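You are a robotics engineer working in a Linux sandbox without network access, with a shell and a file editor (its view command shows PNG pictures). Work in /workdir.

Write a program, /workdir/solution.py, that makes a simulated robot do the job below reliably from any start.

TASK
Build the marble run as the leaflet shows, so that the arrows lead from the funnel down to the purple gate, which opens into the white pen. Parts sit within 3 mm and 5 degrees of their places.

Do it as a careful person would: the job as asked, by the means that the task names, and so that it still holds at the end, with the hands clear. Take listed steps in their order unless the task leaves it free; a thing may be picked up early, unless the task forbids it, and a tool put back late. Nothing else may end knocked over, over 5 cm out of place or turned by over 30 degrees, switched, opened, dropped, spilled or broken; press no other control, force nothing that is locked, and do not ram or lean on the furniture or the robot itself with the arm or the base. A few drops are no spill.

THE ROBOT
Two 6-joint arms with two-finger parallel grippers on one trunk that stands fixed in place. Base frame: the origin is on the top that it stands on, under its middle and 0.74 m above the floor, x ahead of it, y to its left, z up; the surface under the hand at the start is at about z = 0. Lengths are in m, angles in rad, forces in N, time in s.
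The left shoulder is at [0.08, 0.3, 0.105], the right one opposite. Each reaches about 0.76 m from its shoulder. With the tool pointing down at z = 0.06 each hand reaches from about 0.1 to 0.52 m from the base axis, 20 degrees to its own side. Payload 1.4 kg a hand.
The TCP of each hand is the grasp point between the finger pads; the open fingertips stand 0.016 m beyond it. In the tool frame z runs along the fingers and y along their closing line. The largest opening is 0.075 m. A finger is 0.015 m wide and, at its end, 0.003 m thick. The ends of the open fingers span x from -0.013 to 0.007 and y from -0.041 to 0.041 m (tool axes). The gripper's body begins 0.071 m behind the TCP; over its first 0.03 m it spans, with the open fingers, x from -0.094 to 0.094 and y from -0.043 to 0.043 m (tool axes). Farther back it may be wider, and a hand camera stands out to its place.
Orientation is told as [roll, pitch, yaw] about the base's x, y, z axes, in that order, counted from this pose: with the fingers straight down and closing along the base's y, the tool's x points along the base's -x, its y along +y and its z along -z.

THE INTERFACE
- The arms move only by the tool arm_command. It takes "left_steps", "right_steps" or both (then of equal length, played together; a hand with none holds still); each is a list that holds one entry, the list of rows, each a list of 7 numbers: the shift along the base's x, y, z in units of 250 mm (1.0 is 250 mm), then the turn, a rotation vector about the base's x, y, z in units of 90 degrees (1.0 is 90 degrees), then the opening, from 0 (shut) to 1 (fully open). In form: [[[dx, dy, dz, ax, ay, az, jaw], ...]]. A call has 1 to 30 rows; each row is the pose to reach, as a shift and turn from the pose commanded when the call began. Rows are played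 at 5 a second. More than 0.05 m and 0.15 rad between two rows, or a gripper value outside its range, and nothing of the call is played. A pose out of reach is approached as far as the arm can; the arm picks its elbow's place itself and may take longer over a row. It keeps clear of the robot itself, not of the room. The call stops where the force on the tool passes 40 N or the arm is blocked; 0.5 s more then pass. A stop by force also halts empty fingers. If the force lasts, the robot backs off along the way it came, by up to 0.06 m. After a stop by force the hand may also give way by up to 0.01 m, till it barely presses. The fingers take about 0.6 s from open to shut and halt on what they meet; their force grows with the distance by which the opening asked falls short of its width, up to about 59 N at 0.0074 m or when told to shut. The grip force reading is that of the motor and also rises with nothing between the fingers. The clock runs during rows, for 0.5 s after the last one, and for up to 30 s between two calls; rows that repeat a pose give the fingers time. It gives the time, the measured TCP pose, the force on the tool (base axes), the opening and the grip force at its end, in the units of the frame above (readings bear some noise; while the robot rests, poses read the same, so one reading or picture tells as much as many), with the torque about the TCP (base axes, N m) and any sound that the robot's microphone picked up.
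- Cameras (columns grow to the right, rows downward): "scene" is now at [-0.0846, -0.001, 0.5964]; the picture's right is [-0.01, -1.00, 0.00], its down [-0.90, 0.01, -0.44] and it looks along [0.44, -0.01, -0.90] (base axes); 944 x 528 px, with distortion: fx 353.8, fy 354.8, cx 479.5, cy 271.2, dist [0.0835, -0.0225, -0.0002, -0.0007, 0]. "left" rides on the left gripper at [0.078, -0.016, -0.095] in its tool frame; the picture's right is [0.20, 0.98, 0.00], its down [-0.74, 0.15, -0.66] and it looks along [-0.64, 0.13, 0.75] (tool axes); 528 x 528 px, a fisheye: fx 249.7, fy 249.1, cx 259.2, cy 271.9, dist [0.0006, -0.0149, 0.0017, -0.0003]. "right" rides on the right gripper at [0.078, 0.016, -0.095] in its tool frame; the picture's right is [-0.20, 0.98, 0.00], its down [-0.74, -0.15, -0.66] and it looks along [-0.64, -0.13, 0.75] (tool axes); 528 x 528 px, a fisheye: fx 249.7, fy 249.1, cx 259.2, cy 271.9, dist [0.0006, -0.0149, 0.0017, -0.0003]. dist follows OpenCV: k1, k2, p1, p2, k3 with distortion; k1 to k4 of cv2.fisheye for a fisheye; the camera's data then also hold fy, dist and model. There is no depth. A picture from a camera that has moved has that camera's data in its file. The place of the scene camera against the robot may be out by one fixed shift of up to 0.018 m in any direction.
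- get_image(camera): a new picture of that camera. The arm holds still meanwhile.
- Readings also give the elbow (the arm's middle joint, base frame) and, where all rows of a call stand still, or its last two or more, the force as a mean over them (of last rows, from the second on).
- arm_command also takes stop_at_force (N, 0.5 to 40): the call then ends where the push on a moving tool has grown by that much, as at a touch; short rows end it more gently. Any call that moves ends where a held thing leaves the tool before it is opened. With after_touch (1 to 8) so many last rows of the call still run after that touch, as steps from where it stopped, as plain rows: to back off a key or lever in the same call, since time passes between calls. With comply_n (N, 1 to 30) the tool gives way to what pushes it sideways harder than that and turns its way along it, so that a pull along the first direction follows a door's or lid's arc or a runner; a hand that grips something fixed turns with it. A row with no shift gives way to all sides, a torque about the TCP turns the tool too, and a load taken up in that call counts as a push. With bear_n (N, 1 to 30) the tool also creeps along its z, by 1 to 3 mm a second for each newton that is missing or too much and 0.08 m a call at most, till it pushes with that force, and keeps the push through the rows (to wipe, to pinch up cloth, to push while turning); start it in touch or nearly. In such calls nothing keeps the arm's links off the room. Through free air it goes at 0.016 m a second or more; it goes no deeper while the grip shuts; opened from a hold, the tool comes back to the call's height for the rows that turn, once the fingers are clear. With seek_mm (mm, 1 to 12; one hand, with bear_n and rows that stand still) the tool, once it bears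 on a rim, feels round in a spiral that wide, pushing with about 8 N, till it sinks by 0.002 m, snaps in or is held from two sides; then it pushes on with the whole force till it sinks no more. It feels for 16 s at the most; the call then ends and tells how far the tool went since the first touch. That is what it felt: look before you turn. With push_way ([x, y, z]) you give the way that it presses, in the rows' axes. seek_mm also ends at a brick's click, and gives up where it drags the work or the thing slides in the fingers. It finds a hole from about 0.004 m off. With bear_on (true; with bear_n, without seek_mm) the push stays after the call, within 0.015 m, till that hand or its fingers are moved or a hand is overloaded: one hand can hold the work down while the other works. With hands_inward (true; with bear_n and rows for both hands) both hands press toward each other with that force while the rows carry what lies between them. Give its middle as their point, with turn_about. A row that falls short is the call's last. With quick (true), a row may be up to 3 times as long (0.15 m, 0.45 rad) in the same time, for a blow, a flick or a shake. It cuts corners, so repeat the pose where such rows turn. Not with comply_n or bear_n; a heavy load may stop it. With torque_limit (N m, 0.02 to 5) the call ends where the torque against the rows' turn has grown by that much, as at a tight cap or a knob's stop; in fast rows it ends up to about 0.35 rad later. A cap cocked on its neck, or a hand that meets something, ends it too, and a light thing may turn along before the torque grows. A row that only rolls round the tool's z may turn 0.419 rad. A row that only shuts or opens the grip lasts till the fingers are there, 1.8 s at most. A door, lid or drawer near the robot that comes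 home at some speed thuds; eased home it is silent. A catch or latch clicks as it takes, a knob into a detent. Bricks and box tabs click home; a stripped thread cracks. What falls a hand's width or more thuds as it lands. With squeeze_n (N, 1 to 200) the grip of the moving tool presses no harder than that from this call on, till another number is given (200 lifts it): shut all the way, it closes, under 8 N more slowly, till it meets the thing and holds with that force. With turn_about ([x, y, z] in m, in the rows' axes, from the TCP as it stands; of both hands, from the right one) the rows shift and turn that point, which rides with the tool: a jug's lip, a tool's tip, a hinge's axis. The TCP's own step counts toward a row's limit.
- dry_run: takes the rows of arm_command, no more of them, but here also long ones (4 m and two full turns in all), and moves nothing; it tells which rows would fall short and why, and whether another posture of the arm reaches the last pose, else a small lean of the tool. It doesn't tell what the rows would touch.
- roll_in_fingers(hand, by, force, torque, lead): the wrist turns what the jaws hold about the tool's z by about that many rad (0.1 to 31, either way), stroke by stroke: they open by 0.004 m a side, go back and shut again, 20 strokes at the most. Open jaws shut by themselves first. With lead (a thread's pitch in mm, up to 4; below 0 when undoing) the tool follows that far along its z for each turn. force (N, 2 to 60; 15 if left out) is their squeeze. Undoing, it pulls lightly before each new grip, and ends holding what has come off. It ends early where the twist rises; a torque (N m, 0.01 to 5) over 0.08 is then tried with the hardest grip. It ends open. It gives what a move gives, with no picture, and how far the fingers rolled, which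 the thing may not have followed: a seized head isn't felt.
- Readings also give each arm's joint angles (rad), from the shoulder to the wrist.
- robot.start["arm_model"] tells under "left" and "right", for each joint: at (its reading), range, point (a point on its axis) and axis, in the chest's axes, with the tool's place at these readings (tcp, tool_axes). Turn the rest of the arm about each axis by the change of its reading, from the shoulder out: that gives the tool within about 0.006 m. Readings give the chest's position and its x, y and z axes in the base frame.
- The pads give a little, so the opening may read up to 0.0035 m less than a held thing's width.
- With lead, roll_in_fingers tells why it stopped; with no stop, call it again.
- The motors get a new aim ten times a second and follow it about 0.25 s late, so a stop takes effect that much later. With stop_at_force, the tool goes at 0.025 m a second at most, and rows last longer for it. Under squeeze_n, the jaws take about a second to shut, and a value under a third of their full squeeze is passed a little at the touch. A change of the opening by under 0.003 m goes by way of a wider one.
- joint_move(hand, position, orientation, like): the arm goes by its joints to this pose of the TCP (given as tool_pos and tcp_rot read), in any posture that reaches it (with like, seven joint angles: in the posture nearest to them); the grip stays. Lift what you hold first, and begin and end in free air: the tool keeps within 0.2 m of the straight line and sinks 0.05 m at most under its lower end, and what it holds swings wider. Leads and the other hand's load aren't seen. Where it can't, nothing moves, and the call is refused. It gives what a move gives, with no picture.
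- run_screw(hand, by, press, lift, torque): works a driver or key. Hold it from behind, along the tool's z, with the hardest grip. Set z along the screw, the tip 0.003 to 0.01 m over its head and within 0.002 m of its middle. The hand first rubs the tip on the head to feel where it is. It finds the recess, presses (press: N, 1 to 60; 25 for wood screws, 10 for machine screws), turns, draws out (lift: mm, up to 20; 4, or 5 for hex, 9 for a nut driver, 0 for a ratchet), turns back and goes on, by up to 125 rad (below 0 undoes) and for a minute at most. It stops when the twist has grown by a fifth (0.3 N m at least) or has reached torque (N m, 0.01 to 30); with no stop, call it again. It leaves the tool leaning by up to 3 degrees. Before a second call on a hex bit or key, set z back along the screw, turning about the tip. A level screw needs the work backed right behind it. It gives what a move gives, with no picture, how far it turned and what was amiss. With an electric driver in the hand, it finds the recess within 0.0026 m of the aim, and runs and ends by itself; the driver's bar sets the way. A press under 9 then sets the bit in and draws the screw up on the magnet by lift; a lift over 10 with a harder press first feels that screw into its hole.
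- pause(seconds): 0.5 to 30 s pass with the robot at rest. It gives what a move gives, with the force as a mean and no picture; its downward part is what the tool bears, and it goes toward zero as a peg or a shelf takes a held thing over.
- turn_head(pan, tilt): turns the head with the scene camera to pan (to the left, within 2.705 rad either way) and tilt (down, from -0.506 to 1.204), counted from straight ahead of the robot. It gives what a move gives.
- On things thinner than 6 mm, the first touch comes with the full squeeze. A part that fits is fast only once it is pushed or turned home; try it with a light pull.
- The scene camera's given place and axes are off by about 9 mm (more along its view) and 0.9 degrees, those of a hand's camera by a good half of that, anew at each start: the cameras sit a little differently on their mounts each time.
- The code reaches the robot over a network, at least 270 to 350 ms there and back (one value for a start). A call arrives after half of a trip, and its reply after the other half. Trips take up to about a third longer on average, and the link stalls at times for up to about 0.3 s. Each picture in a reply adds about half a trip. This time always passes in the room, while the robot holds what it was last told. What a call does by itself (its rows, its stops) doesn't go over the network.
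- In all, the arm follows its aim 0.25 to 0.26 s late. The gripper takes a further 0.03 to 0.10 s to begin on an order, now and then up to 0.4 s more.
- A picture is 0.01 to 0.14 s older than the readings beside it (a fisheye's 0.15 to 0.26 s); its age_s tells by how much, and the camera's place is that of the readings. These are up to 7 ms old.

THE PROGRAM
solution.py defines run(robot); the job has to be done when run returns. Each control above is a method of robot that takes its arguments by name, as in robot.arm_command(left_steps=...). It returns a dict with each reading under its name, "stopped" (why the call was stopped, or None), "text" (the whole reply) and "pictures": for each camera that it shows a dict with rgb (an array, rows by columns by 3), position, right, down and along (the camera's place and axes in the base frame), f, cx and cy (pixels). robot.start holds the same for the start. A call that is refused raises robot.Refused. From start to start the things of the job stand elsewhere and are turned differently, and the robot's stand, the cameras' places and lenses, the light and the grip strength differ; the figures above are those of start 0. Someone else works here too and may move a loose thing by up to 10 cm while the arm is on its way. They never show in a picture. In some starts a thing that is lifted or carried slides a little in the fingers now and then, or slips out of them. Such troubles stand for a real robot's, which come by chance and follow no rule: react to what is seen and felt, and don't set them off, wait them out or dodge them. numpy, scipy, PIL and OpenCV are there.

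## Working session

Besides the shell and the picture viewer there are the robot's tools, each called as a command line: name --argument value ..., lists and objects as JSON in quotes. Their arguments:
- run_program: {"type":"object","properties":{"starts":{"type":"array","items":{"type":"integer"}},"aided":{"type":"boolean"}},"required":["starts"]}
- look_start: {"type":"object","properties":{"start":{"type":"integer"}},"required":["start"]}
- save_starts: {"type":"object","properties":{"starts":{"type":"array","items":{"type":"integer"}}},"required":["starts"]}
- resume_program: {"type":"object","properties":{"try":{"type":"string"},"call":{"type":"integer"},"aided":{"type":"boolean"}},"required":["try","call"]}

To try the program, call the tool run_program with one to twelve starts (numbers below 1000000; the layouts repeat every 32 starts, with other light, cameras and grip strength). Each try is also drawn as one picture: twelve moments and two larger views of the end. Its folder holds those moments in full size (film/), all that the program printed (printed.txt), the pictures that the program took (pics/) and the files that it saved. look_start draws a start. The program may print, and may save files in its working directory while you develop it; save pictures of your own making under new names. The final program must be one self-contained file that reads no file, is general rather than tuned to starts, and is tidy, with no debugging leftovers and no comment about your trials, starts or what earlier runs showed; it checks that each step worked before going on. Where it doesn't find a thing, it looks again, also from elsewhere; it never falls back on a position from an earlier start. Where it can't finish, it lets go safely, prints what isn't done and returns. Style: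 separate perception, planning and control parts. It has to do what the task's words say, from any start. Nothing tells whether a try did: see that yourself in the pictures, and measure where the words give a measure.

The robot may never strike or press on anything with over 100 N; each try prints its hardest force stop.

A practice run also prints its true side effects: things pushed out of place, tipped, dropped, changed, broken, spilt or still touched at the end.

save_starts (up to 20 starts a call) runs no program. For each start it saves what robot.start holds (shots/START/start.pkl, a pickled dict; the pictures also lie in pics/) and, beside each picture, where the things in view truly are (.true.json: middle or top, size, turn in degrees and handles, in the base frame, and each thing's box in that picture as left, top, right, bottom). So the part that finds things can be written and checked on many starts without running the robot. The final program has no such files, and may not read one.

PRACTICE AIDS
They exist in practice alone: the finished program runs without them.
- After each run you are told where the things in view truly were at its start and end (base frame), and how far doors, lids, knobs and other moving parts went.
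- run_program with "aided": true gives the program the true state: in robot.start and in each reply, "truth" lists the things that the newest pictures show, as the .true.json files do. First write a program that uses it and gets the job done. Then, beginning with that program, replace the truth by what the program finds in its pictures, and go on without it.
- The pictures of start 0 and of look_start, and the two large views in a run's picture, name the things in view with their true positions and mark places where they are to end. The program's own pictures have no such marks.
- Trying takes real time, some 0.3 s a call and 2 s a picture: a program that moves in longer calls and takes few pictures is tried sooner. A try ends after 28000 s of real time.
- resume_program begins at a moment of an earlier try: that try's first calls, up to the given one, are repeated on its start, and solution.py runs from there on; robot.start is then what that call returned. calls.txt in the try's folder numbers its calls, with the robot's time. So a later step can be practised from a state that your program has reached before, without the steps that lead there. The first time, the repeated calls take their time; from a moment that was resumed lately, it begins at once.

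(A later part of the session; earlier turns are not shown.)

```bash
cd /workdir/dev; cat src/50_plan.py
```

```text
# ======================================================================================
# Planning
# ======================================================================================

TILTS = np.arange(-30, 61, 10) * DEG  # about the closing line; positive lowers the camera
PAD = 4 * MM                          # the middle of the pads lies this far beyond the TCP
AROUND = np.arange(24) * 15 * DEG


def grasp_pose(yaw, tilt, height, along=0.0):
    """A hand pose in a thing's axes, with the pads' middle on the thing's middle line."""
    return upright(along, 0, height, yaw) @ frame(axis_turn(1, -np.asarray(tilt))) @ frame(place=(0, 0, PAD))


@dataclass(frozen=True)
class Way:
    """How a hand comes to a part and leaves it."""
    spare: float        # opening beyond the part's width
    back: float         # straight run along the hand's axis
    table_lift: float   # straight rise of the part over the table
    tower_lift: float   # and over its slot
    cost: float

    def opening(self, width):
        return min(width + self.spare, FULL_OPENING)

    def entry(self, hold):
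        return hold @ frame(place=(0, 0, self.back))

    def lift(self, on_tower):
        return (self.tower_lift if on_tower else self.table_lift) * UP


WAYS = (Way(30 * MM, 60 * MM, 55 * MM, 34 * MM, 0.0), Way(30 * MM, 28 * MM, 15 * MM, 19 * MM, 1.5),
        Way(14 * MM, 28 * MM, 15 * MM, 19 * MM, 3.0))


@dataclass
class Grasps:
    """Ways to hold a kind of part. Those in one row differ only by a turn that the part does not show."""
    poses: np.ndarray
    costs: np.ndarray
    width: float

    @classmethod
    def of_rows(cls, rows, height, width):
        """rows: yaws, tilt, place along the part, cost."""
        return cls(np.array([grasp_pose(np.array(yaws), tilt, height, along) for yaws, tilt, along, _ in rows]),
                   np.array([cost + 1.5 * (tilt - 15 * DEG) ** 2 for _, tilt, _, cost in rows]), width)

    @classmethod
    def firm(cls, kind):
        """Grasps that are good for pressing the part home; they keep off the gate's spout and window."""
        if kind.round:
            rows = [(AROUND, tilt, 0, 0) for tilt in TILTS]
        elif len(kind.sockets) == 2:
            rows = [([yaw], tilt, along * MM, abs(along) / 30) for yaw in (0, np.pi) for tilt in TILTS
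                    for along in (0, -18, 18)]
        else:
            rows = [([(yaw + aside) * DEG], tilt, 0, 0.7 * (yaw == 0) + (aside / 45) ** 2)
                    for yaw in (0, 180) for aside in (-40, -20, 0, 20, 40) for tilt in TILTS]
        return cls.of_rows(rows, kind.grip_height, kind.grip_width)

    @classmethod
    def makeshift(cls, kind):
        """Grasps from any side at the top of a tube, good only for bringing the part nearer."""
        yaws = [AROUND] if kind.round else AROUND[:, None]
        rows = [(yaw, tilt, along, 3.0) for along in kind.sockets for yaw in yaws for tilt in TILTS]
        grasps = cls.of_rows(rows, kind.top_grip_height, kind.top_grip_width)
        balls = np.r_[HAND_BALLS, [NOMINAL_CAMERA_BALL]]
        return grasps[Room([(kind.blocks, np.eye(4))]).gaps(carry(grasps.poses, balls[:, :3]), balls[:, 3]).min((1, 2)) > 5 * MM]

    def __getitem__(self, rows):
        return Grasps(self.poses[rows], self.costs[rows], self.width)


@dataclass
class Move:
    """One carry: a hand takes a thing with a grasp and sets it down at goal, in a slot or on the table."""
    hand: Hand
    thing: Thing
    grasp: np.ndarray
    width: float
    goal: np.ndarray
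    slot: Slot
    cost: float


def by_cost(move):
    return move.cost


class Planner:
    RELAY_COST = 3.0      # of setting a part down and taking it anew
    PATH_MARGINS = (28 * MM, 16 * MM, 8 * MM)
    LEVERS = np.array([0.45, 0.45, 0.35, 0.25, 0.2, 0.12])  # travel of the hand per rad of each joint

    def __init__(self, world):
        self.world = world
        self.grasps = {kind: (Grasps.firm(kind), Grasps.makeshift(kind)) for kind in PARTS.values()}
        self.failures = []  # hand and pose of grasps that did not work

    def room(self, hand, *but):
        """What a hand must keep clear of, with the other arm parked."""
        room = Room([(thing.kind.blocks, thing.pose) for thing in self.world.things
                     if thing not in but and not isinstance(thing.parent, Hand)])
        for block in ROBOT_BLOCKS:
            room.add([block])
        for other in self.world.hands.values():
            if other is not hand:
                room.add([(x, y, 0, 0, r, z - r, z + r) for x, y, z, r in other.balls(PARKED, FULL_OPENING) / MM])
        return room

    def clearance(self, hand, joints, opening, room, load=None, table_allowance=0.0):
        """The least gap to the room, the table, the walls at its sides and the upper arm."""
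        balls = hand.balls(joints, opening, load)
        centres, radii = balls[..., :3], balls[..., 3]
        right, left = self.world.table_y
        gaps = np.minimum.reduce([room.gaps(centres, radii), centres[..., 1] - radii - right,
                                  left + 0.15 - centres[..., 1] - radii,
                                  centres[..., 2] - radii + table_allowance * (radii < 6 * MM)])
        shoulder, elbow = (hand.links(joints)[..., joint, None, :3, 3] for joint in (1, 2))
        reach, way = centres[..., len(ARM_BALLS):, :] - shoulder, elbow - shoulder
        share = np.clip((reach * way).sum(-1) / (way * way).sum(-1), 0, 1)
        own = length(reach - share[..., None] * way) - radii[..., len(ARM_BALLS):] - UPPER_ARM_RADIUS
        return np.minimum(gaps.min(-1), own.min(-1))

    @staticmethod
    def posture_cost(joints):
        """Grows near the joints' limits, at full stretch and with a wrist bent aside; inf beyond."""
        margin = np.minimum(joints - JOINT_LOW, JOINT_HIGH - joints).min(-1)
        elbow, aside, roll = joints[..., 2], joints[..., 4], joints[..., 5]
        cost = 2.5 * ramp(margin, 0.25, 0.05) ** 2 + 3 * ramp(elbow, -0.6, -1.15) ** 2 + 0.8 * aside ** 2 + 0.08 * roll ** 2
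        return np.where((margin > 0.05) & (elbow > -1.15) & (np.abs(aside) < 1.1), cost, np.inf)

    def _rate_way(self, hand, holds, width, way, on_tower, room):
        entries = way.entry(holds)
        joints = hand.solve(np.stack([holds, (holds + entries) / 2, entries, shifted(holds, way.lift(on_tower))]))
        costs = self.posture_cost(joints).max(0) + way.cost
        usable = np.isfinite(costs)
        if usable.any():
            gaps = self.clearance(hand, joints[:, usable], way.opening(width), room, table_allowance=13 * MM).min(0)
            costs[usable] += np.where(gaps > 2 * MM, 5 * ramp(gaps, 18 * MM, 2 * MM) ** 2, np.inf)
        return costs

    def rate(self, hand, holds, width, on_tower, room):
        """The cost of each hand pose as a place to take or leave a part, and the best of the WAYS there."""
        costs, ways = np.full(holds.shape[:-2], np.inf), np.zeros(holds.shape[:-2], int)
        least = self.posture_cost(hand.solve(holds))
        for index, way in enumerate(WAYS):
            worth = least + way.cost < costs
            if worth.any():
                trial = self._rate_way(hand, holds[worth], width, way, on_tower, room)
                ways[worth] = np.where(trial < costs[worth], index, ways[worth])
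                costs[worth] = np.minimum(trial, costs[worth])
        for failed_hand, failed in self.failures:
            alike = (length(holds[..., :3, 3] - failed[:3, 3]) < 12 * MM) & (
                np.abs(holds[..., :3, :3] - failed[:3, :3]).max((-1, -2)) < 0.3)
            costs += 2.0 * (alike & (failed_hand is hand))
        return costs, ways

    def best_hold(self, hand, thing, holds, width, on_tower):
        """Of some hand poses at a part, the best with its way, or None; the first is preferred."""
        costs, ways = self.rate(hand, holds, width, on_tower, self.room(hand, thing))
        best = (costs + 0.4 * (np.arange(len(costs)) > 0)).argmin()
        return (holds[best], WAYS[ways[best]]) if np.isfinite(costs[best]) else None

    def _station(self, grasps, pose, on_tower, rooms):
        """For each hand and row of grasps, the least cost at a pose of the part, and its column."""
        costs = np.array([self.rate(hand, pose @ grasps.poses, grasps.width, on_tower, room)[0]
                          for hand, room in rooms.items()])
        return costs.min(-1) + grasps.costs / 2, costs.argmin(-1)

    def _free_spots(self, thing):
        """Poses on the table, clear of everything else, where a part may be set down in passing."""
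        kind, (right, left) = thing.kind, self.world.table_y
        room = self.room(self.world.hands["left"], thing)
        turns = [0] if kind.round else np.arange(12) * 30 * DEG
        x, y, turn = np.array(list(itertools.product(
            np.arange(0.12, 0.5, 0.04), np.arange(max(right + 0.12, -0.6), min(left - 0.12, 0.6), 0.04), turns))).T
        spots = upright(x, y, 0, turn)
        gaps = room.gaps(carry(spots, kind.shape.points[::len(kind.shape.points) // 40])).min(1)
        costs = 2 * ramp(gaps, 45 * MM, 15 * MM)
        order = np.argsort(costs + 2.5 * np.abs(y) + np.random.default_rng(0).uniform(0, 1, len(spots)))
        order = order[gaps[order] > 15 * MM][:60 if kind.round else 200]
        return spots[order], costs[order]

    def _cheapest(self, thing, grasps, rooms, goals, slot, further):
        """The best carry with these grasps to one of the goals, given the costs that follow at each."""
        take, take_columns = self._station(grasps, thing.pose, False, rooms)
        rows = np.argsort(take.min(0))[:40]
        grasps, take, take_columns = grasps[rows], take[:, rows], take_columns[:, rows]
        leave, leave_columns = map(np.array, zip(*(self._station(grasps, goal, slot is not None, rooms) for goal in goals)))
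        total = take + leave + further[:, None, None]
        goal, side, row = np.unravel_index(total.argmin(), total.shape)
        grasp = grasps.poses[row, take_columns[side, row]]
        end = goals[goal] @ grasps.poses[row, leave_columns[goal, side, row]] @ inverse(grasp)
        return Move(list(rooms)[side], thing, grasp, grasps.width, end, slot, total.min())

    def _direct(self, thing, slot):
        rooms = {hand: self.room(hand, thing) for hand in self.world.hands.values()}
        goals = [self.world.board.pose @ slot.on_board]
        return self._cheapest(thing, self.grasps[thing.kind][0], rooms, goals, slot, np.zeros(1))

    def _relayed(self, thing, slot):
        """The best carry to a spot from which the part gets to the slot in one or two more; any spot if no slot."""
        rooms = {hand: self.room(hand, thing) for hand in self.world.hands.values()}
        firm, makeshift = self.grasps[thing.kind]
        spots, spot_costs = self._free_spots(thing)
        further = spot_costs + self.RELAY_COST
        if slot:
            at_slot = self._station(firm, self.world.board.pose @ slot.on_board, True, rooms)[0]
            at_spots = np.array([self._station(firm, spot, False, rooms)[0] for spot in spots])
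            at_once = further + (at_spots + at_slot).min((1, 2))
            onward = np.minimum(at_slot, (at_spots + at_once[:, None, None]).min(0))
            further = further + (at_spots + onward).min((1, 2))
        best = np.argsort(further)[:40]
        move = self._cheapest(thing, firm, rooms, spots[best], None, further[best])
        if move.cost > further.min() + 4:
            move = min(move, self._cheapest(thing, makeshift, rooms, spots[best], None, further[best]), key=by_cost)
        return move

    def _clearing(self, thing):
        """A carry that takes away a loose neighbour, if the part can be grasped without its neighbours."""
        loose = [other for other in self.world.things if other.kind in self.grasps and other.parent is None]
        options = []
        for hand, grasps in itertools.product(self.world.hands.values(), self.grasps[thing.kind]):
            holds = (thing.pose @ grasps.poses).reshape(-1, 4, 4)
            costs = self.rate(hand, holds, grasps.width, False, self.room(hand, *loose))[0]
            options.append((costs.min(), hand, holds[costs.argmin()]))
        cost, hand, hold = min(options, key=lambda option: option[0])
        if np.isfinite(cost):
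            balls = hand.balls(hand.solve(hold), FULL_OPENING)
            gaps = {other: Room([(other.kind.blocks, other.pose)]).gaps(balls[:, :3], balls[:, 3]).min()
                    for other in loose if other is not thing}
            return [self._relayed(other, None) for other in gaps if gaps[other] < 10 * MM]
        return []

    def next_move(self, slots):
        """The best carry toward filling one of the slots, or None."""
        pairs = [(thing, slot) for slot in slots for thing in self.world.all_of(slot.kind) if thing.parent is None]
        moves = [self._direct(*pair) for pair in pairs]
        if min(map(by_cost, moves), default=0) > self.RELAY_COST + 2.5:
            moves += [self._relayed(*pair) for pair in pairs]
        if np.isinf(min(map(by_cost, moves), default=0)):
            moves += [move for thing in dict(pairs) for move in self._clearing(thing)]
        return min((move for move in moves if np.isfinite(move.cost)), key=by_cost, default=None)

    def vantage(self, hand, point, distance, margin, earlier=()):
        """Joints from which the hand's camera sees a point, if possible from a new side; or None."""
        yaw, tilt, back = np.array(list(itertools.product(
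            AROUND, np.arange(-10, 61, 10) * DEG, distance * np.array([1, 1.4, 2, 3])))).T
        poses = frame(place=point) @ grasp_pose(yaw, tilt, 0.0) @ upright(-0.15 * back, 0, back)
        joints = hand.solve(poses)
        costs = self.posture_cost(joints) + back / distance + (tilt + 10 * DEG) ** 2
        usable = np.isfinite(costs)
        costs[usable] += np.where(self.clearance(hand, joints[usable], FULL_OPENING, self.room(hand)) > margin, 0, np.inf)
        sides = unit((poses @ hand.camera.local)[:, :3, 3] - point)
        for eye in earlier:
            costs += 4 * ramp(length(sides - unit(eye - point)), 0.8, 0.0)
        return joints[costs.argmin()] if np.isfinite(costs.min()) else None

    def route(self, hand, goal, opening, load=None):
        """Rows of joints that lead the arm to goal clear of everything; or None."""
        room = self.room(hand, load)
        ends = np.array([hand.joints, goal])
        end_gaps, end_places = self.clearance(hand, ends, opening, room, load), hand.links(ends)[:, -1, :3, 3]

        def leg(start, end):
            joints = np.linspace(start, end, 2 + int(np.abs(end - start) @ self.LEVERS / 0.008))
            from_ends = length(hand.links(joints)[:, -1, None, :3, 3] - end_places)
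            return joints, self.clearance(hand, joints, opening, room, load), (end_gaps + 0.15 * from_ends).min(1)

        nodes = self._waypoints(hand, ends)
        nodes = np.r_[ends, nodes[self.clearance(hand, nodes, opening, room, load) > np.minimum(end_gaps.min(), 0.02)]]
        legs = {}
        for margin in self.PATH_MARGINS:
            lengths = length((nodes[:, None] - nodes) * self.LEVERS) + 0.05
            for _ in range(150):
                previous = dijkstra(lengths, indices=1, return_predecessors=True)[1]
                if previous[0] < 0:
                    break
                path = [0]
                while path[-1] != 1:
                    path.append(previous[path[-1]])
                for pair in zip(path, path[1:]):
                    if pair not in legs:
                        legs[pair] = leg(*nodes[list(pair)])
                    _, gaps, at_hand = legs[pair]
                    if (gaps < np.minimum(margin, at_hand) - 3 * MM).any():
                        lengths[pair] = lengths[pair[::-1]] = 0
                        break
                else:
                    return np.concatenate([self._paced(hand, *legs[pair][:2]) for pair in zip(path, path[1:])])
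        return None

    def _waypoints(self, hand, ends):
        """Postures above the two ends, between them and scattered about."""
        poses = hand.links(ends)[:, -1]
        raised = [hand.solve(shifted(poses, height * UP)) for height in (0.04, 0.09, 0.16)]
        raised += [hand.solve(poses @ frame(place=(0, 0, back))) for back in (0.05, 0.11)]
        raised += [ends + share * (PARKED - ends) * [0, 1, 1, 1, 1, 0] for share in (0.15, 0.3, 0.55, 1.0)]
        random = np.random.default_rng(0)
        between = ends[0] + random.uniform(0, 1, (50, 1)) * (ends[1] - ends[0])
        between += random.uniform(0, 0.7, (50, 1)) * (PARKED - between) * [0, 1, 1, 1, 1, 0] + random.normal(0, 0.15, (50, 6))
        nodes = np.concatenate(raised + [np.mean(raised, 1), between, [PARKED]])
        return nodes[np.minimum(nodes - JOINT_LOW, JOINT_HIGH - nodes).min(1) > 0.03]

    def _paced(self, hand, joints, gaps):
        """Thins a leg out to rows: short ones near things and at its ends, where the lagging arm cuts corners."""
        poses = hand.links(joints)[:, -1]
        travel = length(np.diff(carry(poses, MM * np.array([[0, 0, 0], [-90, 0, 90], [90, 0, 90]])), axis=0)).max(1)
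        turn = Rotation.from_matrix(poses[1:, :3, :3] @ np.swapaxes(poses[:-1, :3, :3], 1, 2)).magnitude()
        done = np.cumsum(travel)
        stride = np.minimum.reduce([0.010 + 0.6 * np.maximum(gaps[1:], 0), 0.016 + 0.7 * np.minimum(done, done[-1] - done)])
        time = np.r_[0, np.cumsum(np.maximum(travel / np.minimum(stride, 0.044), turn / 0.13) + 1e-9)]
        shares = np.interp(np.linspace(0, time[-1], 2 + int(time[-1]))[1:], time, np.linspace(0, 1, len(joints)))
        return joints[0] + shares[:, None] * (joints[-1] - joints[0])
```

```bash
cd /workdir/dev; cat src/60_control.py src/70_job.py; cat hook.py
```

```text
# ======================================================================================
# Control
# ======================================================================================

class Setback(Exception):
    """A step did not go as planned; the job looks again and goes on from what it sees."""


def miss(pose, goal):
    """How far a pose is from a goal, with a turn counted at the distance of a part's end."""
    step = pose_step(pose, goal)
    return np.hypot(length(step[:3]), 60 * MM * length(step[3:]))


class Arm:
    """Moves one arm, allowing for its soft and sticky joints."""
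    STILL = 0.6e-3  # joint changes below this are not worth making

    def __init__(self, robot, hand):
        self.robot, self.hand = robot, hand
        self.readings = robot.start
        self.aimed = tool_pose(robot.start, hand.name)
        self.in_step = False  # whether aimed is exactly what the robot holds as its command
        self.opening = FULL_OPENING
        self.lags = np.array([-FRICTION_LAG, FRICTION_LAG])  # aim minus reading, going down and up

    def _note(self, readings):
        self.readings = readings
        self.hand.moved_to(tool_pose(readings, self.hand.name))
        self.hand.width = readings[self.hand.name + "_grip_width"]

    def get_in_step(self):
        """In free air, makes the present pose the commanded one."""
        if not self.in_step:
            name = self.hand.name
            place, turn, joints = (list(self.readings[name + key]) for key in ("_tool_pos", "_tcp_rot", "_joint angles"))
            self.aimed = tool_pose(self.readings, name)
            self._note(self.robot.joint_move(hand=name, position=place, orientation=turn, like=joints))
            self.in_step = True

    def _play(self, aims):
        """Plays poses as rows, with more in between where they lie too far apart."""
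        poses = [self.aimed]
        for aim in aims:
            start, step = poses[-1], pose_step(poses[-1], aim)
            count = 1 + int(max(length(step[:3]) / 0.048, length(step[3:]) / 0.145))
            poses += [stepped(start, step * (i + 1) / count) for i in range(count)]
        for first in range(1, len(poses), 30):
            batch = poses[first:first + 30]
            rows = [[*(pose_step(self.aimed, pose) / np.repeat([0.25, np.pi / 2], 3)).tolist(), self.opening / FULL_OPENING]
                    for pose in batch]
            self._note(self.robot.arm_command(**{self.hand.name + "_steps": [rows]}))
            self.aimed = batch[-1]
            if self.readings["stopped"] or any(words in self.readings["text"] for words in ("out of reach", "would meet")):
                self.aimed, self.in_step = tool_pose(self.readings, self.hand.name), False
                raise Setback(f"the {self.hand.name} arm stopped short: {self.readings['stopped'] or 'out of reach'}")

    def follow(self, path, push=None):
        """Leads the arm along rows of joint readings; push is a force (base axes) to end with."""
        joints, way, aims = self.hand.joints, np.zeros(6), []
        for row in path:
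            moving = np.abs(row - joints) > self.STILL
            way, joints = np.where(moving, np.sign(row - joints), way), np.where(moving, row, joints)
            aims.append(row + self.lags.mean(0) + way * np.diff(self.lags, axis=0)[0] / 2)
        if push is not None:
            links = self.hand.links(path[-1])
            give = joint_twists(links).T @ np.r_[push, np.cross(links[-1, :3, 3], push)] / STIFFNESS
            aims += [aims[-1] + share * give for share in (0.5, 1.0)]
        self._play(self.hand.read_pose(np.array(aims + aims[-1:])))
        return way, aims[-1] - self.hand.joints

    def follow_freely(self, path):
        """Follows a path through free air, and learns from it how far the joints lag."""
        way, lag = self.follow(path)
        self.lags[0] = np.where(way < 0, np.clip(lag, -0.03, 0.01), self.lags[0])
        self.lags[1] = np.where(way > 0, np.clip(lag, -0.01, 0.03), self.lags[1])

    def line(self, goal, stride=15 * MM):
        """Rows of joint readings that take the hand straight to a true pose."""
        hand, start = self.hand, self.hand.pose
        step, count = pose_step(start, goal), 1 + int(miss(start, goal) / stride)
        path = hand.solve(np.array([stepped(start, step * (i + 1) / count) for i in range(count)]))
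        if not (np.minimum(path - JOINT_LOW, JOINT_HIGH - path) > 0).all():
            raise Setback(f"the {hand.name} hand cannot go straight to its aim")
        return path + hand.slack - np.clip(hand.slack - (path - hand.joints), -BACKLASH, BACKLASH)

    def reach(self, goal, tolerance, stride=15 * MM, tries=4):
        """Goes straight to a true pose and corrects what is left; tells whether it got there."""
        for _ in range(tries):
            if miss(self.hand.pose, goal) > tolerance:
                self.follow_freely(self.line(goal, stride))
        return miss(self.hand.pose, goal) <= tolerance

    def relax(self):
        """Takes the push off whatever the hand touches, without moving it."""
        self.follow([self.hand.joints])

    def set_opening(self, opening):
        if abs(opening - self.opening) > 3 * MM:
            self.opening = opening
            self._play([self.aimed])


# ======================================================================================
# The job
# ======================================================================================

IN_HAND = spread((1.5, 0.3, 1.5), (0.7, 2.0, 0.7))  # in the hand's axes, after a grip or a carry
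NUDGE = spread((1.5, 1.5, 0), (0, 0, 1.0))          # of a loose thing, between two visits
HOVER = SPIGOT + 5 * MM
SEATING_PUSH = -8.0 * UP
GATE_TOLERANCE = 2.5 * DEG
MAX_SETBACKS = 30

# Swing of each parked arm, then the head's pan and tilt; between them they show the whole table.
OUTLOOKS = ((0.0, 0.0, 1.0), (-0.5, 0.0, 1.0), (-0.5, 0.6, 1.0), (-0.5, -0.6, 1.0), (0.7, 0.0, 1.15))


class Job:
    def __init__(self, robot):
        self.robot = robot
        self.world = World(robot.start)
        self.planner = Planner(self.world)
        self.arms = {hand: Arm(robot, hand) for hand in self.world.hands.values()}
        self.slots = [Slot(PARTS[name], storey, pegs) for storey, step in enumerate(DESIGN) for name, pegs in step]
        self.calibrated = set()
        self.head = None

    # ---- looking ----

    def picture(self, camera):
        return self.world.take_in(camera, self.robot.get_image(camera=camera)["pictures"][camera])

    def look(self, hand):
        return self.world.fit(self.picture(hand.name))

    def scene(self, outlook):
        swing, *head = outlook
        for hand in self.arms:
            self.park(hand, swing * SIDE[hand.name])
        if head != self.head:
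            self.robot.turn_head(pan=head[0], tilt=head[1])
            self.head = head
        return self.picture("scene")

    def forget(self, thing):
        self.world.things.remove(thing)
        for slot in self.slots:
            if slot.part is thing:
                slot.part = None

    def survey(self):
        """Brings the belief up to date with the table, looking from elsewhere for what is missing."""
        world = self.world
        for outlook in OUTLOOKS:
            sight = self.scene(outlook)
            if not world.things:
                world.table_y = table_edges(sight.picture, inverse(sight.camera.pose))
            else:
                world.fit(sight)
            for thing in [thing for thing in world.things if sight.denies(thing) and thing.kind in PARTS.values()]:
                print(f"The {thing.kind.name} is no longer where it was.")
                self.forget(thing)
            world.complete(sight)
            if not set(world.missing()) - {DISH}:
                break
        for hand in self.arms:
            self.park(hand)

    def look_at(self, hand, point, distance, earlier):
        """Takes a look with a hand's camera from a side not yet in earlier; None if there is no such view."""
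        margin = (15 if hand in self.calibrated else 45) * MM
        joints = self.planner.vantage(hand, point, distance, margin, earlier)
        path = None if joints is None else self.planner.route(hand, joints, FULL_OPENING)
        if path is None:
            return None
        self.arms[hand].set_opening(FULL_OPENING)
        self.arms[hand].follow_freely(path)
        earlier.append(hand.camera.pose[:3, 3])
        return self.look(hand)

    def calibrate(self, hand):
        """Learns where a hand truly is from a few looks at known things, before it comes near any."""
        if hand not in self.calibrated:
            parts = sorted((thing for thing in self.world.things if thing.kind in PARTS.values()),
                           key=lambda thing: length(thing.pose[:2, 3] - [0.32, 0.2 * SIDE[hand.name]]))
            earlier = []
            for thing in [parts[0], self.world.board, parts[1], parts[2]]:
                self.look_at(hand, thing.pose[:3, 3], 0.1, earlier)
            self.calibrated.add(hand)

    def inspect(self, thing, turn_doubt):
        """Looks at a chute or the gate from near by until it is sure which way it points."""
        point, earlier = thing.pose[:3, 3] + 20 * MM * UP, []
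        hand = min(self.arms, key=lambda hand: abs(length(point - ARM_FOOT[hand.name]) - 0.3))
        self.calibrate(hand)
        for _ in range(5):
            thing.blur(NUDGE * (thing.parent is None))
            sight = self.look_at(hand, point, 0.06, earlier)
            if sight is None or sight.denies(thing):
                raise Setback(f"the {thing.kind.name} is not to be seen where it was")
            self.world.judge_heading(sight, thing)
            self.world.fit(sight)
            if thing.heading_known and thing.doubt[5] < turn_doubt:
                break
        thing.heading_known = True

    # ---- moving ----

    def travel(self, hand, joints, load=None):
        path = self.planner.route(hand, joints, max(hand.width, self.arms[hand].opening), load)
        if path is None:
            raise Setback(f"no free way for the {hand.name} arm")
        self.arms[hand].follow_freely(path)

    def park(self, hand, swing=0.0):
        parked = PARKED + [swing, 0, 0, 0, 0, 0]
        if np.abs(hand.joints - parked).max() > 0.05:
            self.travel(hand, parked)
        self.arms[hand].get_in_step()

    def unfold(self):
        """Raises both arms from their start, out of the scene camera's view."""
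        for hand, arm in self.arms.items():
            arm.get_in_step()
            for goal in (np.r_[hand.joints[0], PARKED[1:]], PARKED):
                arm.follow_freely(np.linspace(hand.joints, goal, 2 + int(np.abs(goal - hand.joints).max() / 0.08))[1:])

    # ---- one carry ----

    def choose_hold(self, hand, thing, holds, width, on_tower):
        choice = self.planner.best_hold(hand, thing, holds, width, on_tower)
        if choice is None:
            raise Setback(f"the {hand.name} hand has no room at the {thing.kind.name}")
        return choice

    def take(self, move):
        hand, thing, arm = move.hand, move.thing, self.arms[move.hand]
        hold, way = self.choose_hold(hand, thing, (thing.pose @ move.grasp)[None], move.width, False)
        arm.set_opening(way.opening(move.width))
        self.travel(hand, hand.solve(way.entry(hold)))
        thing.blur(NUDGE)
        for _ in range(3):
            if not self.look(hand).confirms(thing):
                raise Setback(f"the {thing.kind.name} is not where it was")
            hold = thing.pose @ move.grasp
            if miss(hand.pose, way.entry(hold)) < 6 * MM:
                break
            arm.reach(way.entry(hold), 2 * MM)
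        arm.reach(way.entry(hold), 2 * MM, tries=2)
        if not arm.reach(hold, 1.2 * MM) and miss(hand.pose, hold) > 4 * MM:
            raise Setback(f"the fingers did not get around the {thing.kind.name}")
        grasp = inverse(thing.pose) @ hand.pose
        arm.set_opening(0.0)
        if abs(hand.width - move.width + 1.5 * MM) > 3 * MM:
            raise Setback(f"the fingers did not close on the {thing.kind.name}")
        local, yaw_doubt = inverse(grasp), thing.doubt[5]
        local[1, 3] = inverse(move.grasp)[1, 3]
        thing.attach(hand, local, IN_HAND)
        thing.blur(np.r_[0, 0, 0, 0, 0, yaw_doubt * (not thing.kind.round)], local[:3, :3])
        arm.follow(arm.line(shifted(hand.pose, way.lift(False))))
        self.check_load(hand, thing)

    def check_load(self, hand, thing):
        """Sees how a part lies in the fingers now."""
        thing.blur(IN_HAND)
        if hand.width < 10 * MM or not self.look(hand).confirms(thing):
            raise Setback(f"the {thing.kind.name} is not in the fingers as it should be")

    def seat_of(self, slot):
        """The pose in which a part sits on the spigots below its slot, as they really stand."""
        pose = self.world.board.pose @ slot.on_board
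        if slot.storey == 0:
            return pose
        below = [next(other for other in self.slots if other.storey == slot.storey - 1 and peg in other.pegs)
                 for peg in slot.pegs]
        spigots = np.array([carry(other.part.pose, np.array([[other.kind.sockets[other.pegs.index(peg)], 0, STOREY]]))[0]
                            for peg, other in zip(slot.pegs, below)])
        run = spigots[-1] - spigots[0]
        return upright(*spigots.mean(0), np.arctan2(run[1], run[0]) if len(spigots) > 1 else yaw_of(pose))

    def bring(self, move):
        """Carries the held part over its goal; gives the turn of a round part there, and the way."""
        hand, thing, on_tower = move.hand, move.thing, move.slot is not None
        goal = self.seat_of(move.slot) if on_tower else move.goal
        turns = upright(0, 0, 0, (yaw_of(move.goal) - yaw_of(goal) + AROUND) if thing.kind.round else np.zeros(1))
        hold, way = self.choose_hold(hand, thing, goal @ turns @ inverse(thing.local), move.width, on_tower)
        turn = inverse(goal) @ hold @ thing.local
        self.travel(hand, hand.solve(shifted(hold, way.lift(on_tower))), thing)
        self.check_load(hand, thing)
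        return turn, way

    def put_down(self, move):
        hand, thing, arm = move.hand, move.thing, self.arms[move.hand]
        turn, way = self.bring(move)
        hold = move.goal @ turn @ inverse(thing.local)
        arm.reach(shifted(hold, 5 * MM * UP), 2 * MM)
        arm.follow(arm.line(hold, 4 * MM), push=-3.0 * UP)
        self.let_go(move, way, None, upright(*thing.pose[:2, 3], 0, yaw_of(thing.pose)))
        if not self.look(hand).confirms(thing):
            raise Setback(f"the {thing.kind.name} did not stay where it was put")

    def seat(self, move):
        hand, thing, slot, arm = move.hand, move.thing, move.slot, self.arms[move.hand]
        turn, way = self.bring(move)

        def hold(height):
            return shifted(self.seat_of(slot) @ turn, height * UP) @ inverse(thing.local)

        for attempt in range(4):
            for _ in range(3):
                arm.reach(hold(HOVER), 0.6 * MM)
                if not self.look(hand).confirms(thing):
                    raise Setback(f"the {thing.kind.name} is not in the fingers as it should be")
                if miss(hand.pose, hold(HOVER)) < 1.0 * MM:
                    break
            arm.follow(arm.line(hold(4 * MM), 4 * MM))
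            if hand.pose[2, 3] - hold(0)[2, 3] < 8 * MM:
                arm.follow(arm.line(hold(0), 4 * MM), push=SEATING_PUSH)
                arm.relax()
                self.check_load(hand, thing)
                if self.gap_under(thing, slot) < 1.5 * MM:
                    break
            arm.follow(arm.line(shifted(hand.pose, (hold(HOVER)[2, 3] - hand.pose[2, 3]) * UP), 6 * MM))
            self.check_load(hand, thing)
        else:
            raise Setback(f"the {thing.kind.name} would not go on to its spigot")
        pose = self.seat_of(slot) @ turn
        if thing.kind.headings and len(slot.pegs) == 1:
            pose = upright(*pose[:3, 3], yaw_of(thing.pose))
        self.let_go(move, way, self.world.board, pose)
        self.world.board.blur(spread((0.5, 0.5, 0), (0, 0, 0.2)))
        if not self.look(hand).confirms(thing):
            raise Setback(f"the {thing.kind.name} did not stay in its place")
        slot.part = thing

    def gap_under(self, thing, slot):
        sockets = np.array([[x, 0, 0] for x in thing.kind.sockets])
        return (carry(thing.pose, sockets) - carry(self.seat_of(slot), sockets))[:, 2].max()

    def let_go(self, move, way, parent, pose):
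        hand, thing, arm = move.hand, move.thing, self.arms[move.hand]
        arm.relax()
        arm.set_opening(way.opening(move.width))
        if parent:
            turn_doubt = 3.0 if thing.kind.headings and len(thing.kind.sockets) == 1 else 0.15
            thing.attach(parent, inverse(parent.pose) @ pose, spread(0.3, (0.3, 0.3, turn_doubt)))
        else:
            thing.attach(None, pose, 1.5 * NUDGE)
        arm.follow(arm.line(way.entry(hand.pose)))

    # ---- the whole ----

    def open_slots(self):
        """The unfilled slots of the lowest storey that has any."""
        empty = [slot for slot in self.slots if slot.part is None]
        return [slot for slot in empty if slot.storey == empty[0].storey]

    def advance(self, slots):
        for thing in [thing for slot in slots for thing in self.world.all_of(slot.kind) if not thing.heading_known]:
            return self.inspect(thing, 3.0 * DEG)
        move = self.planner.next_move(slots)
        if move is None:
            raise Setback("no way to go on with the " + ", ".join(map(str, slots)))
        if move.hand not in self.calibrated:
            return self.calibrate(move.hand)
        self.take(move)
        if move.slot:
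            self.seat(move)
        else:
            self.put_down(move)

    def run(self):
        self.unfold()
        self.survey()
        while slots := self.open_slots():
            self.advance(slots)
            self.survey()


def run(robot):
    Job(robot).run()


# ---- development hook ----
import pickle as _pk, time as _tm, traceback as _tb
_run=run
class _Rec:
    def __init__(s,r): s._r=r;s.start=r.start;s.Refused=r.Refused;s._f=open('log.pkl','wb');s._n=0;s._put('start',{},r.start)
    def _put(s,name,k,out):
        o=dict(out)
        if 'pictures' in o: o['pictures']={c:{a:b for a,b in p.items() if a!='rgb'} for c,p in o['pictures'].items()}
        _pk.dump((name,k,o),s._f);s._f.flush()
    def __getattr__(s,name):
        def call(**k):
            try: out=getattr(s._r,name)(**k)
            except s.Refused as e: s._put(name,k,{'refused':str(e)});raise
            s._put(name,k,out);return out
        return call
def run(robot):
    try: _run(_Rec(robot))
    except Exception: print(_tb.format_exc()[-900:])
    print('cpu',round(_tm.process_time()))
```

```bash
cd /workdir/dev; cat replay.py t2.py t3.py tile.py t_plan.py all_plan.sh; ls ../runs; ls ../shots | head -40
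```

```text
"""replay.py RUN [first last] [-d]: runs the current code on a try's recorded replies."""
from lib import *
class End(BaseException): pass
def load(run):
    a=str(run).split('_');d=glob.glob(f'/workdir/runs/{int(a[0]):03d}_'+('start'+a[1] if a[1:] else '*'))[0];f=open(d+'/log.pkl','rb');L=[]
    while True:
        try: L.append(pickle.load(f))
        except Exception: break
    return d,L
class Fake:
    class Refused(Exception): pass
    def __init__(s,run):
        s.d,s.L=load(run);s.i=0;s.files=sorted(f for f in glob.glob(s.d+'/pics/*.png') if '/000_' not in f)
        s.start=s.L[0][2];s.truth=s.start.get('truth')
        for c,p in s.start['pictures'].items(): p['rgb']=cv2.imread(f'{s.d}/pics/000_{c}.png')[...,::-1]
    def __getattr__(s,name):
        def call(**k):
            s.i+=1
            if s.i>=len(s.L): raise End('log ends')
            n,kk,o=s.L[s.i]
            if n!=name or k.get('camera')!=kk.get('camera'): raise End(f'diverges at {s.i}: {name} vs {n}')
            if 'refused' in o: raise s.Refused(o['refused'])
            if n=='get_image': o=dict(o);o['pictures']={k['camera']:dict(o['pictures'][k['camera']],rgb=cv2.imread(s.files.pop(0))[...,::-1])}
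            s.truth=o.get('truth',s.truth);s.out=o
            return o
        return call
def errors(w,truth,things):
    out=[]
    for t in things:
        c=[x for x in truth or [] if NAMES.get(x['name']) is t.kind]
        if not c or t.kind is LEAFLET: continue
        mid=carry(t.pose,t.kind.shape.middle[None])[0];x=min(c,key=lambda x:length(mid-x['centre']));d=(mid-x['centre'])/MM
        if length(d)<40: out.append((t,d,wrap(yaw_of(t.pose)-x['yaw']*DEG)/DEG))
    return out
if __name__=='__main__':
    a=[x for x in sys.argv[1:] if x[0]!='-'];r=Fake(a[0]);lo,hi=(int(a[1]),int(a[2])) if len(a)>2 else (0,9999);job=Job(r);w=job.world
    fit=World.fit
    def fit2(self,sight):
        if r.i>hi: raise End('done')
        t0=time.time();fit(self,sight)
        if r.i>=lo:
            cam=[k for k,v in w.cameras.items() if v is sight.camera][0];who=sys._getframe(2).f_code.co_name
            E=errors(w,r.truth,[t for t in w.things if sight.shown.get(t,0)>12])
            near=sorted([t for t in sight.shown if sight.shown[t]>12],key=lambda t:length(t.pose[:3,3]-(sight.camera.parent.pose if cam!='scene' else sight.camera.pose)[:3,3]))
            e={t:(d,y) for t,d,y in E}
            txt=' '.join(f"{t.kind.name[:3]}:{sight.support[t]:.2f}"+(f"{e[t][0].round(1)}"+(f"{e[t][1]:.0f}" if not t.kind.round else '') if t in e else '') for t in near[:2 if cam!='scene' else 0])
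            weak=' '.join(f"{t.kind.name[:3]}:{sight.support[t]:.2f}" for t in near[2 if cam!='scene' else 0:] if sight.support[t]<.55)
            print(r.i,cam[0],who[:9],txt,'| n',len(near),'err',np.mean([d for _,d,_ in E],0).round(1) if E else '',('weak '+weak) if weak else '')
            if '-d' in sys.argv: cv2.imwrite(f'/workdir/v/r{r.i}.jpg',draw(w,sight,2))
        return sight
    World.fit=fit2
    jh=World.judge_heading
    def jh2(self,s,t):
        m=jh(self,s,t)
        if r.i>=lo: print('   heading',t.kind.name,round(m),t.heading_known,(t.doubt[5]/DEG).round(1))
        return m
    World.judge_heading=jh2
    try: job.run()
    except End as e: print(e)
    except Setback as e: print('Setback',r.i,e)
from replay import *
run,lo,hi=sys.argv[1],int(sys.argv[2]),int(sys.argv[3])
r=Fake(run);job=Job(r);w=job.world;play=Arm._play;cur={}
st=Job.seat
def seat(self,m): cur['m']=m;st(self,m);cur.clear()
Job.seat=seat
def p2(self,aims):
    play(self,aims)
    if r.i>hi: raise End
    if r.i>=lo:
        h=self.hand;o=self.readings;f=[sys._getframe(k).f_code.co_name for k in(1,2,3,4)];f=[x for x in f if x not in('follow','follow_freely')][:2]
        t=''
        if cur:
            m=cur['m'];S=job.seat_of(m.slot);P=m.thing.pose;t=f' rel{(P[:3,3]-S[:3,3])/MM} lean{lean_of(P)/DEG:.1f}'+('' if m.thing.kind.round else f' yaw{wrap(yaw_of(P)-yaw_of(S))/DEG:.1f}')
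        print(r.i,h.name[0],'/'.join(f),len(aims),t,'F',np.round(o[h.name+'_force']),'lag',((h.read_joints(self.aimed)-h.joints)*1e3).round(),'w%.1f'%(h.width/MM),'CLICK' if 'click' in o['text'] else '',[l for l in o['text'].split('\n') if 'sound' in l or 'heard' in l] or '')
Arm._play=p2
fit=World.fit
def fit2(self,s):
    fit(self,s)
    if r.i>=lo and cur:
        m=cur['m'];S=job.seat_of(m.slot);P=m.thing.pose;e=errors(w,r.truth,[m.thing,w.board])
        print(r.i,'  look',f'sup{s.support.get(m.thing,0):.2f} rel{(P[:3,3]-S[:3,3])/MM} lean{lean_of(P)/DEG:.1f}',[d.round(1).tolist() for _,d,_ in e],[x['foot_top_z'] for x in r.truth or [] if NAMES.get(x['name']) is m.thing.kind and length(x['centre'][:2]-P[:2,3])<.02][-3:])
        cv2.imwrite(f'/workdir/v/r{r.i}.jpg',draw(w,s,2))
    return s
World.fit=fit2
np.set_printoptions(precision=1)
try: job.run()
except BaseException as e: print(repr(e))
from replay import *
def track(run):
    d,L=load(run);aim={};out=[];prev={}
    for i,(n,k,o) in enumerate(L):
        if n=='joint_move': aim[k['hand']]=frame(Rotation.from_euler('xyz',k['orientation']).as_matrix(),k['position'])
        if n=='arm_command':
            h='left' if 'left_steps' in k else 'right';rows=np.array(k[h+'_steps'][0]);P=np.array([stepped(aim[h],r[:6]*np.repeat([.25,np.pi/2],3)) for r in rows])
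            J=lambda P:solve_joints(shifted(P,-ARM_FOOT[h]))
            out.append(dict(i=i,h=h,a0=J(aim[h]),A=J(P),q0=J(tool_pose(last,h)),q=J(tool_pose(o,h)),dt=o['time']-last['time'],w=o[h+'_grip_width'],o=o));aim[h]=P[-1]
        if 'time' in o and 'left_tool_pos' in o: last=o
    return out
if __name__=='__main__':
  T=track(sys.argv[1]);np.set_printoptions(precision=0,linewidth=200)
  for j in(1,2,3):
    print('joint',j);S=[t for t in T if int(sys.argv[2])<=t['i']<=int(sys.argv[3])]
    for name,f in(('call',lambda t:t['i']/1e3),('dAim',lambda t:t['A'][-1,j]-t['a0'][j]),('dQ',lambda t:t['q'][j]-t['q0'][j]),('lag',lambda t:t['A'][-1,j]-t['q'][j])):
        print(name.ljust(5),' '.join('%4.0f'%(1e3*f(t)) for t in S))
  print([(round(t['dt'],1),len(t['A'])) for t in S][:12])
  d,L=load(sys.argv[1]);print([[(x['tilt'],x['size']) for x in L[i][2]['truth'] if x['name']=='tower tube' and x['centre'][2]>.04] for i in(31,33,38,64)])
import sys,cv2,numpy as np
# tile.py size cols n...
size,cols=int(sys.argv[1]),int(sys.argv[2]);ims=[]
for n in sys.argv[3:]:
    c=n.endswith('c');n=n.rstrip('c');im=cv2.imread(n if '/' in n else f'/workdir/v/r{n}.jpg');h,w=im.shape[:2]
    if '/pics/' in n and h==w: im=im[::-1,::-1]
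    if c: im=im[h//5:h*4//5,w//5:w*4//5]
    im=cv2.resize(im,(size,size*h//w),interpolation=cv2.INTER_AREA if size<im.shape[1] else cv2.INTER_CUBIC);cv2.putText(im,n.split('/')[-1],(4,18),0,.6,(0,255,255),2);ims.append(im)
H=max(i.shape[0] for i in ims);ims=[np.pad(i,((0,H-i.shape[0]),(0,0),(0,0))) for i in ims]
while len(ims)%cols: ims.append(ims[0]*0)
cv2.imwrite('/workdir/v/a.jpg',np.vstack([np.hstack(ims[i:i+cols]) for i in range(0,len(ims),cols)]))
from lib import *
RIGHT={0:-.62,1:-.4,2:-.68,3:-.84,4:-.4,5:-.68,6:-.78,7:-.72,8:-.7,9:-.5,10:-.54,11:-.97,12:-.79,13:-.62,14:-.68,15:-.55,16:-.91,17:-.82,18:-.56,19:-.8,20:-.39,21:-.58,22:-.8,23:-.78,24:-.72,25:-.9,26:-.9,27:-.75,28:-.61,29:-.81,30:-.67,31:-.62}
for s in map(int,sys.argv[1:]):
    st=pickle.load(open(f'/workdir/shots/{s}/start.pkl','rb'));w=World(st);w.table_y=(RIGHT[s],RIGHT[s]+1.33);t0=time.time()
    w.things=[Thing(w.belief,NAMES[t['name']],truth_pose(t),w.cameras['left']) for t in truth(s) if t['name'] in NAMES]
    if not w.all_of(LEAFLET): w.things.append(Thing(w.belief,LEAFLET,upright(.525,RIGHT[s]+.67,0,-np.pi/2),w.cameras['left']))
    p=Planner(w);log=[];rows=0
    for h in w.hands.values(): h.joints=PARKED.copy()
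    for k,step in enumerate(DESIGN):
        slots=[Slot(PARTS[n],k,pegs) for n,pegs in step]
        while slots:
            m=p.next_move(slots)
            if m is None:
                log.append('FAIL:'+str(slots[0]));sl=slots.pop(0);c=[t for t in w.all_of(sl.kind) if t.parent is None]
                if c: c[0].attach(w.board,sl.on_board,np.zeros(6))
                continue
            h,t=m.hand,m.thing;hold=t.pose@m.grasp;tilt=np.arctan2(m.grasp[2,0],m.grasp[2,2])/DEG
            _,way=p.best_hold(h,t,hold[None],m.width,False);leave=m.goal@m.grasp;_,way2=p.best_hold(h,t,leave[None],m.width,m.slot is not None)
            r=p.route(h,h.solve(way.entry(hold)),way.opening(m.width));bad='!a' if r is None else '';rows+=len(r) if r is not None else 0
            h.joints=h.solve(shifted(hold,way.lift(False)));t.attach(h,inverse(m.grasp),np.zeros(6))
            r=p.route(h,h.solve(shifted(leave,way2.lift(m.slot is not None))),m.width,t);bad+='!b' if r is None else '';rows+=len(r) if r is not None else 0
            h.joints=h.solve(way2.entry(leave));bad+='' if way is way2 is WAYS[0] else 'w%d%d'%(WAYS.index(way),WAYS.index(way2));bad+='T' if abs(m.grasp[2,3]-PAD*m.grasp[2,2]-t.kind.grip_height)>.001 else ''
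            if m.slot: t.attach(w.board,m.slot.on_board,np.zeros(6));slots.remove(m.slot)
            else: t.attach(None,m.goal,np.zeros(6))
            if p.route(h,PARKED,way2.opening(m.width)) is None: bad+='!c'
            log.append(f"{t.kind.name[:2]}{h.name[0].upper()}{tilt:.0f}{'' if m.slot else '>'}{'' if m.cost<4 else '(%.0f)'%m.cost}{bad}")
            if len(log)>40: slots=[]
    print(s,' '.join(log),rows,round(time.time()-t0),flush=True)
(python3 t_plan.py $(seq 0 2 31) > /tmp/p1.txt &  python3 t_plan.py $(seq 1 2 31) > /tmp/p2.txt; wait); cat /tmp/p1.txt /tmp/p2.txt | sort -n
002_start1
004_start0
005_start0
006_start0
007_start14
007_start30
007_start5
008_start1
009_start0
010_start0
010_start5
011_start0
0
1
10
11
12
13
14
15
16
17
18
19
2
20
21
22
23
24
25
26
27
28
29
3
30
31
4
5
6
7
8
9
```

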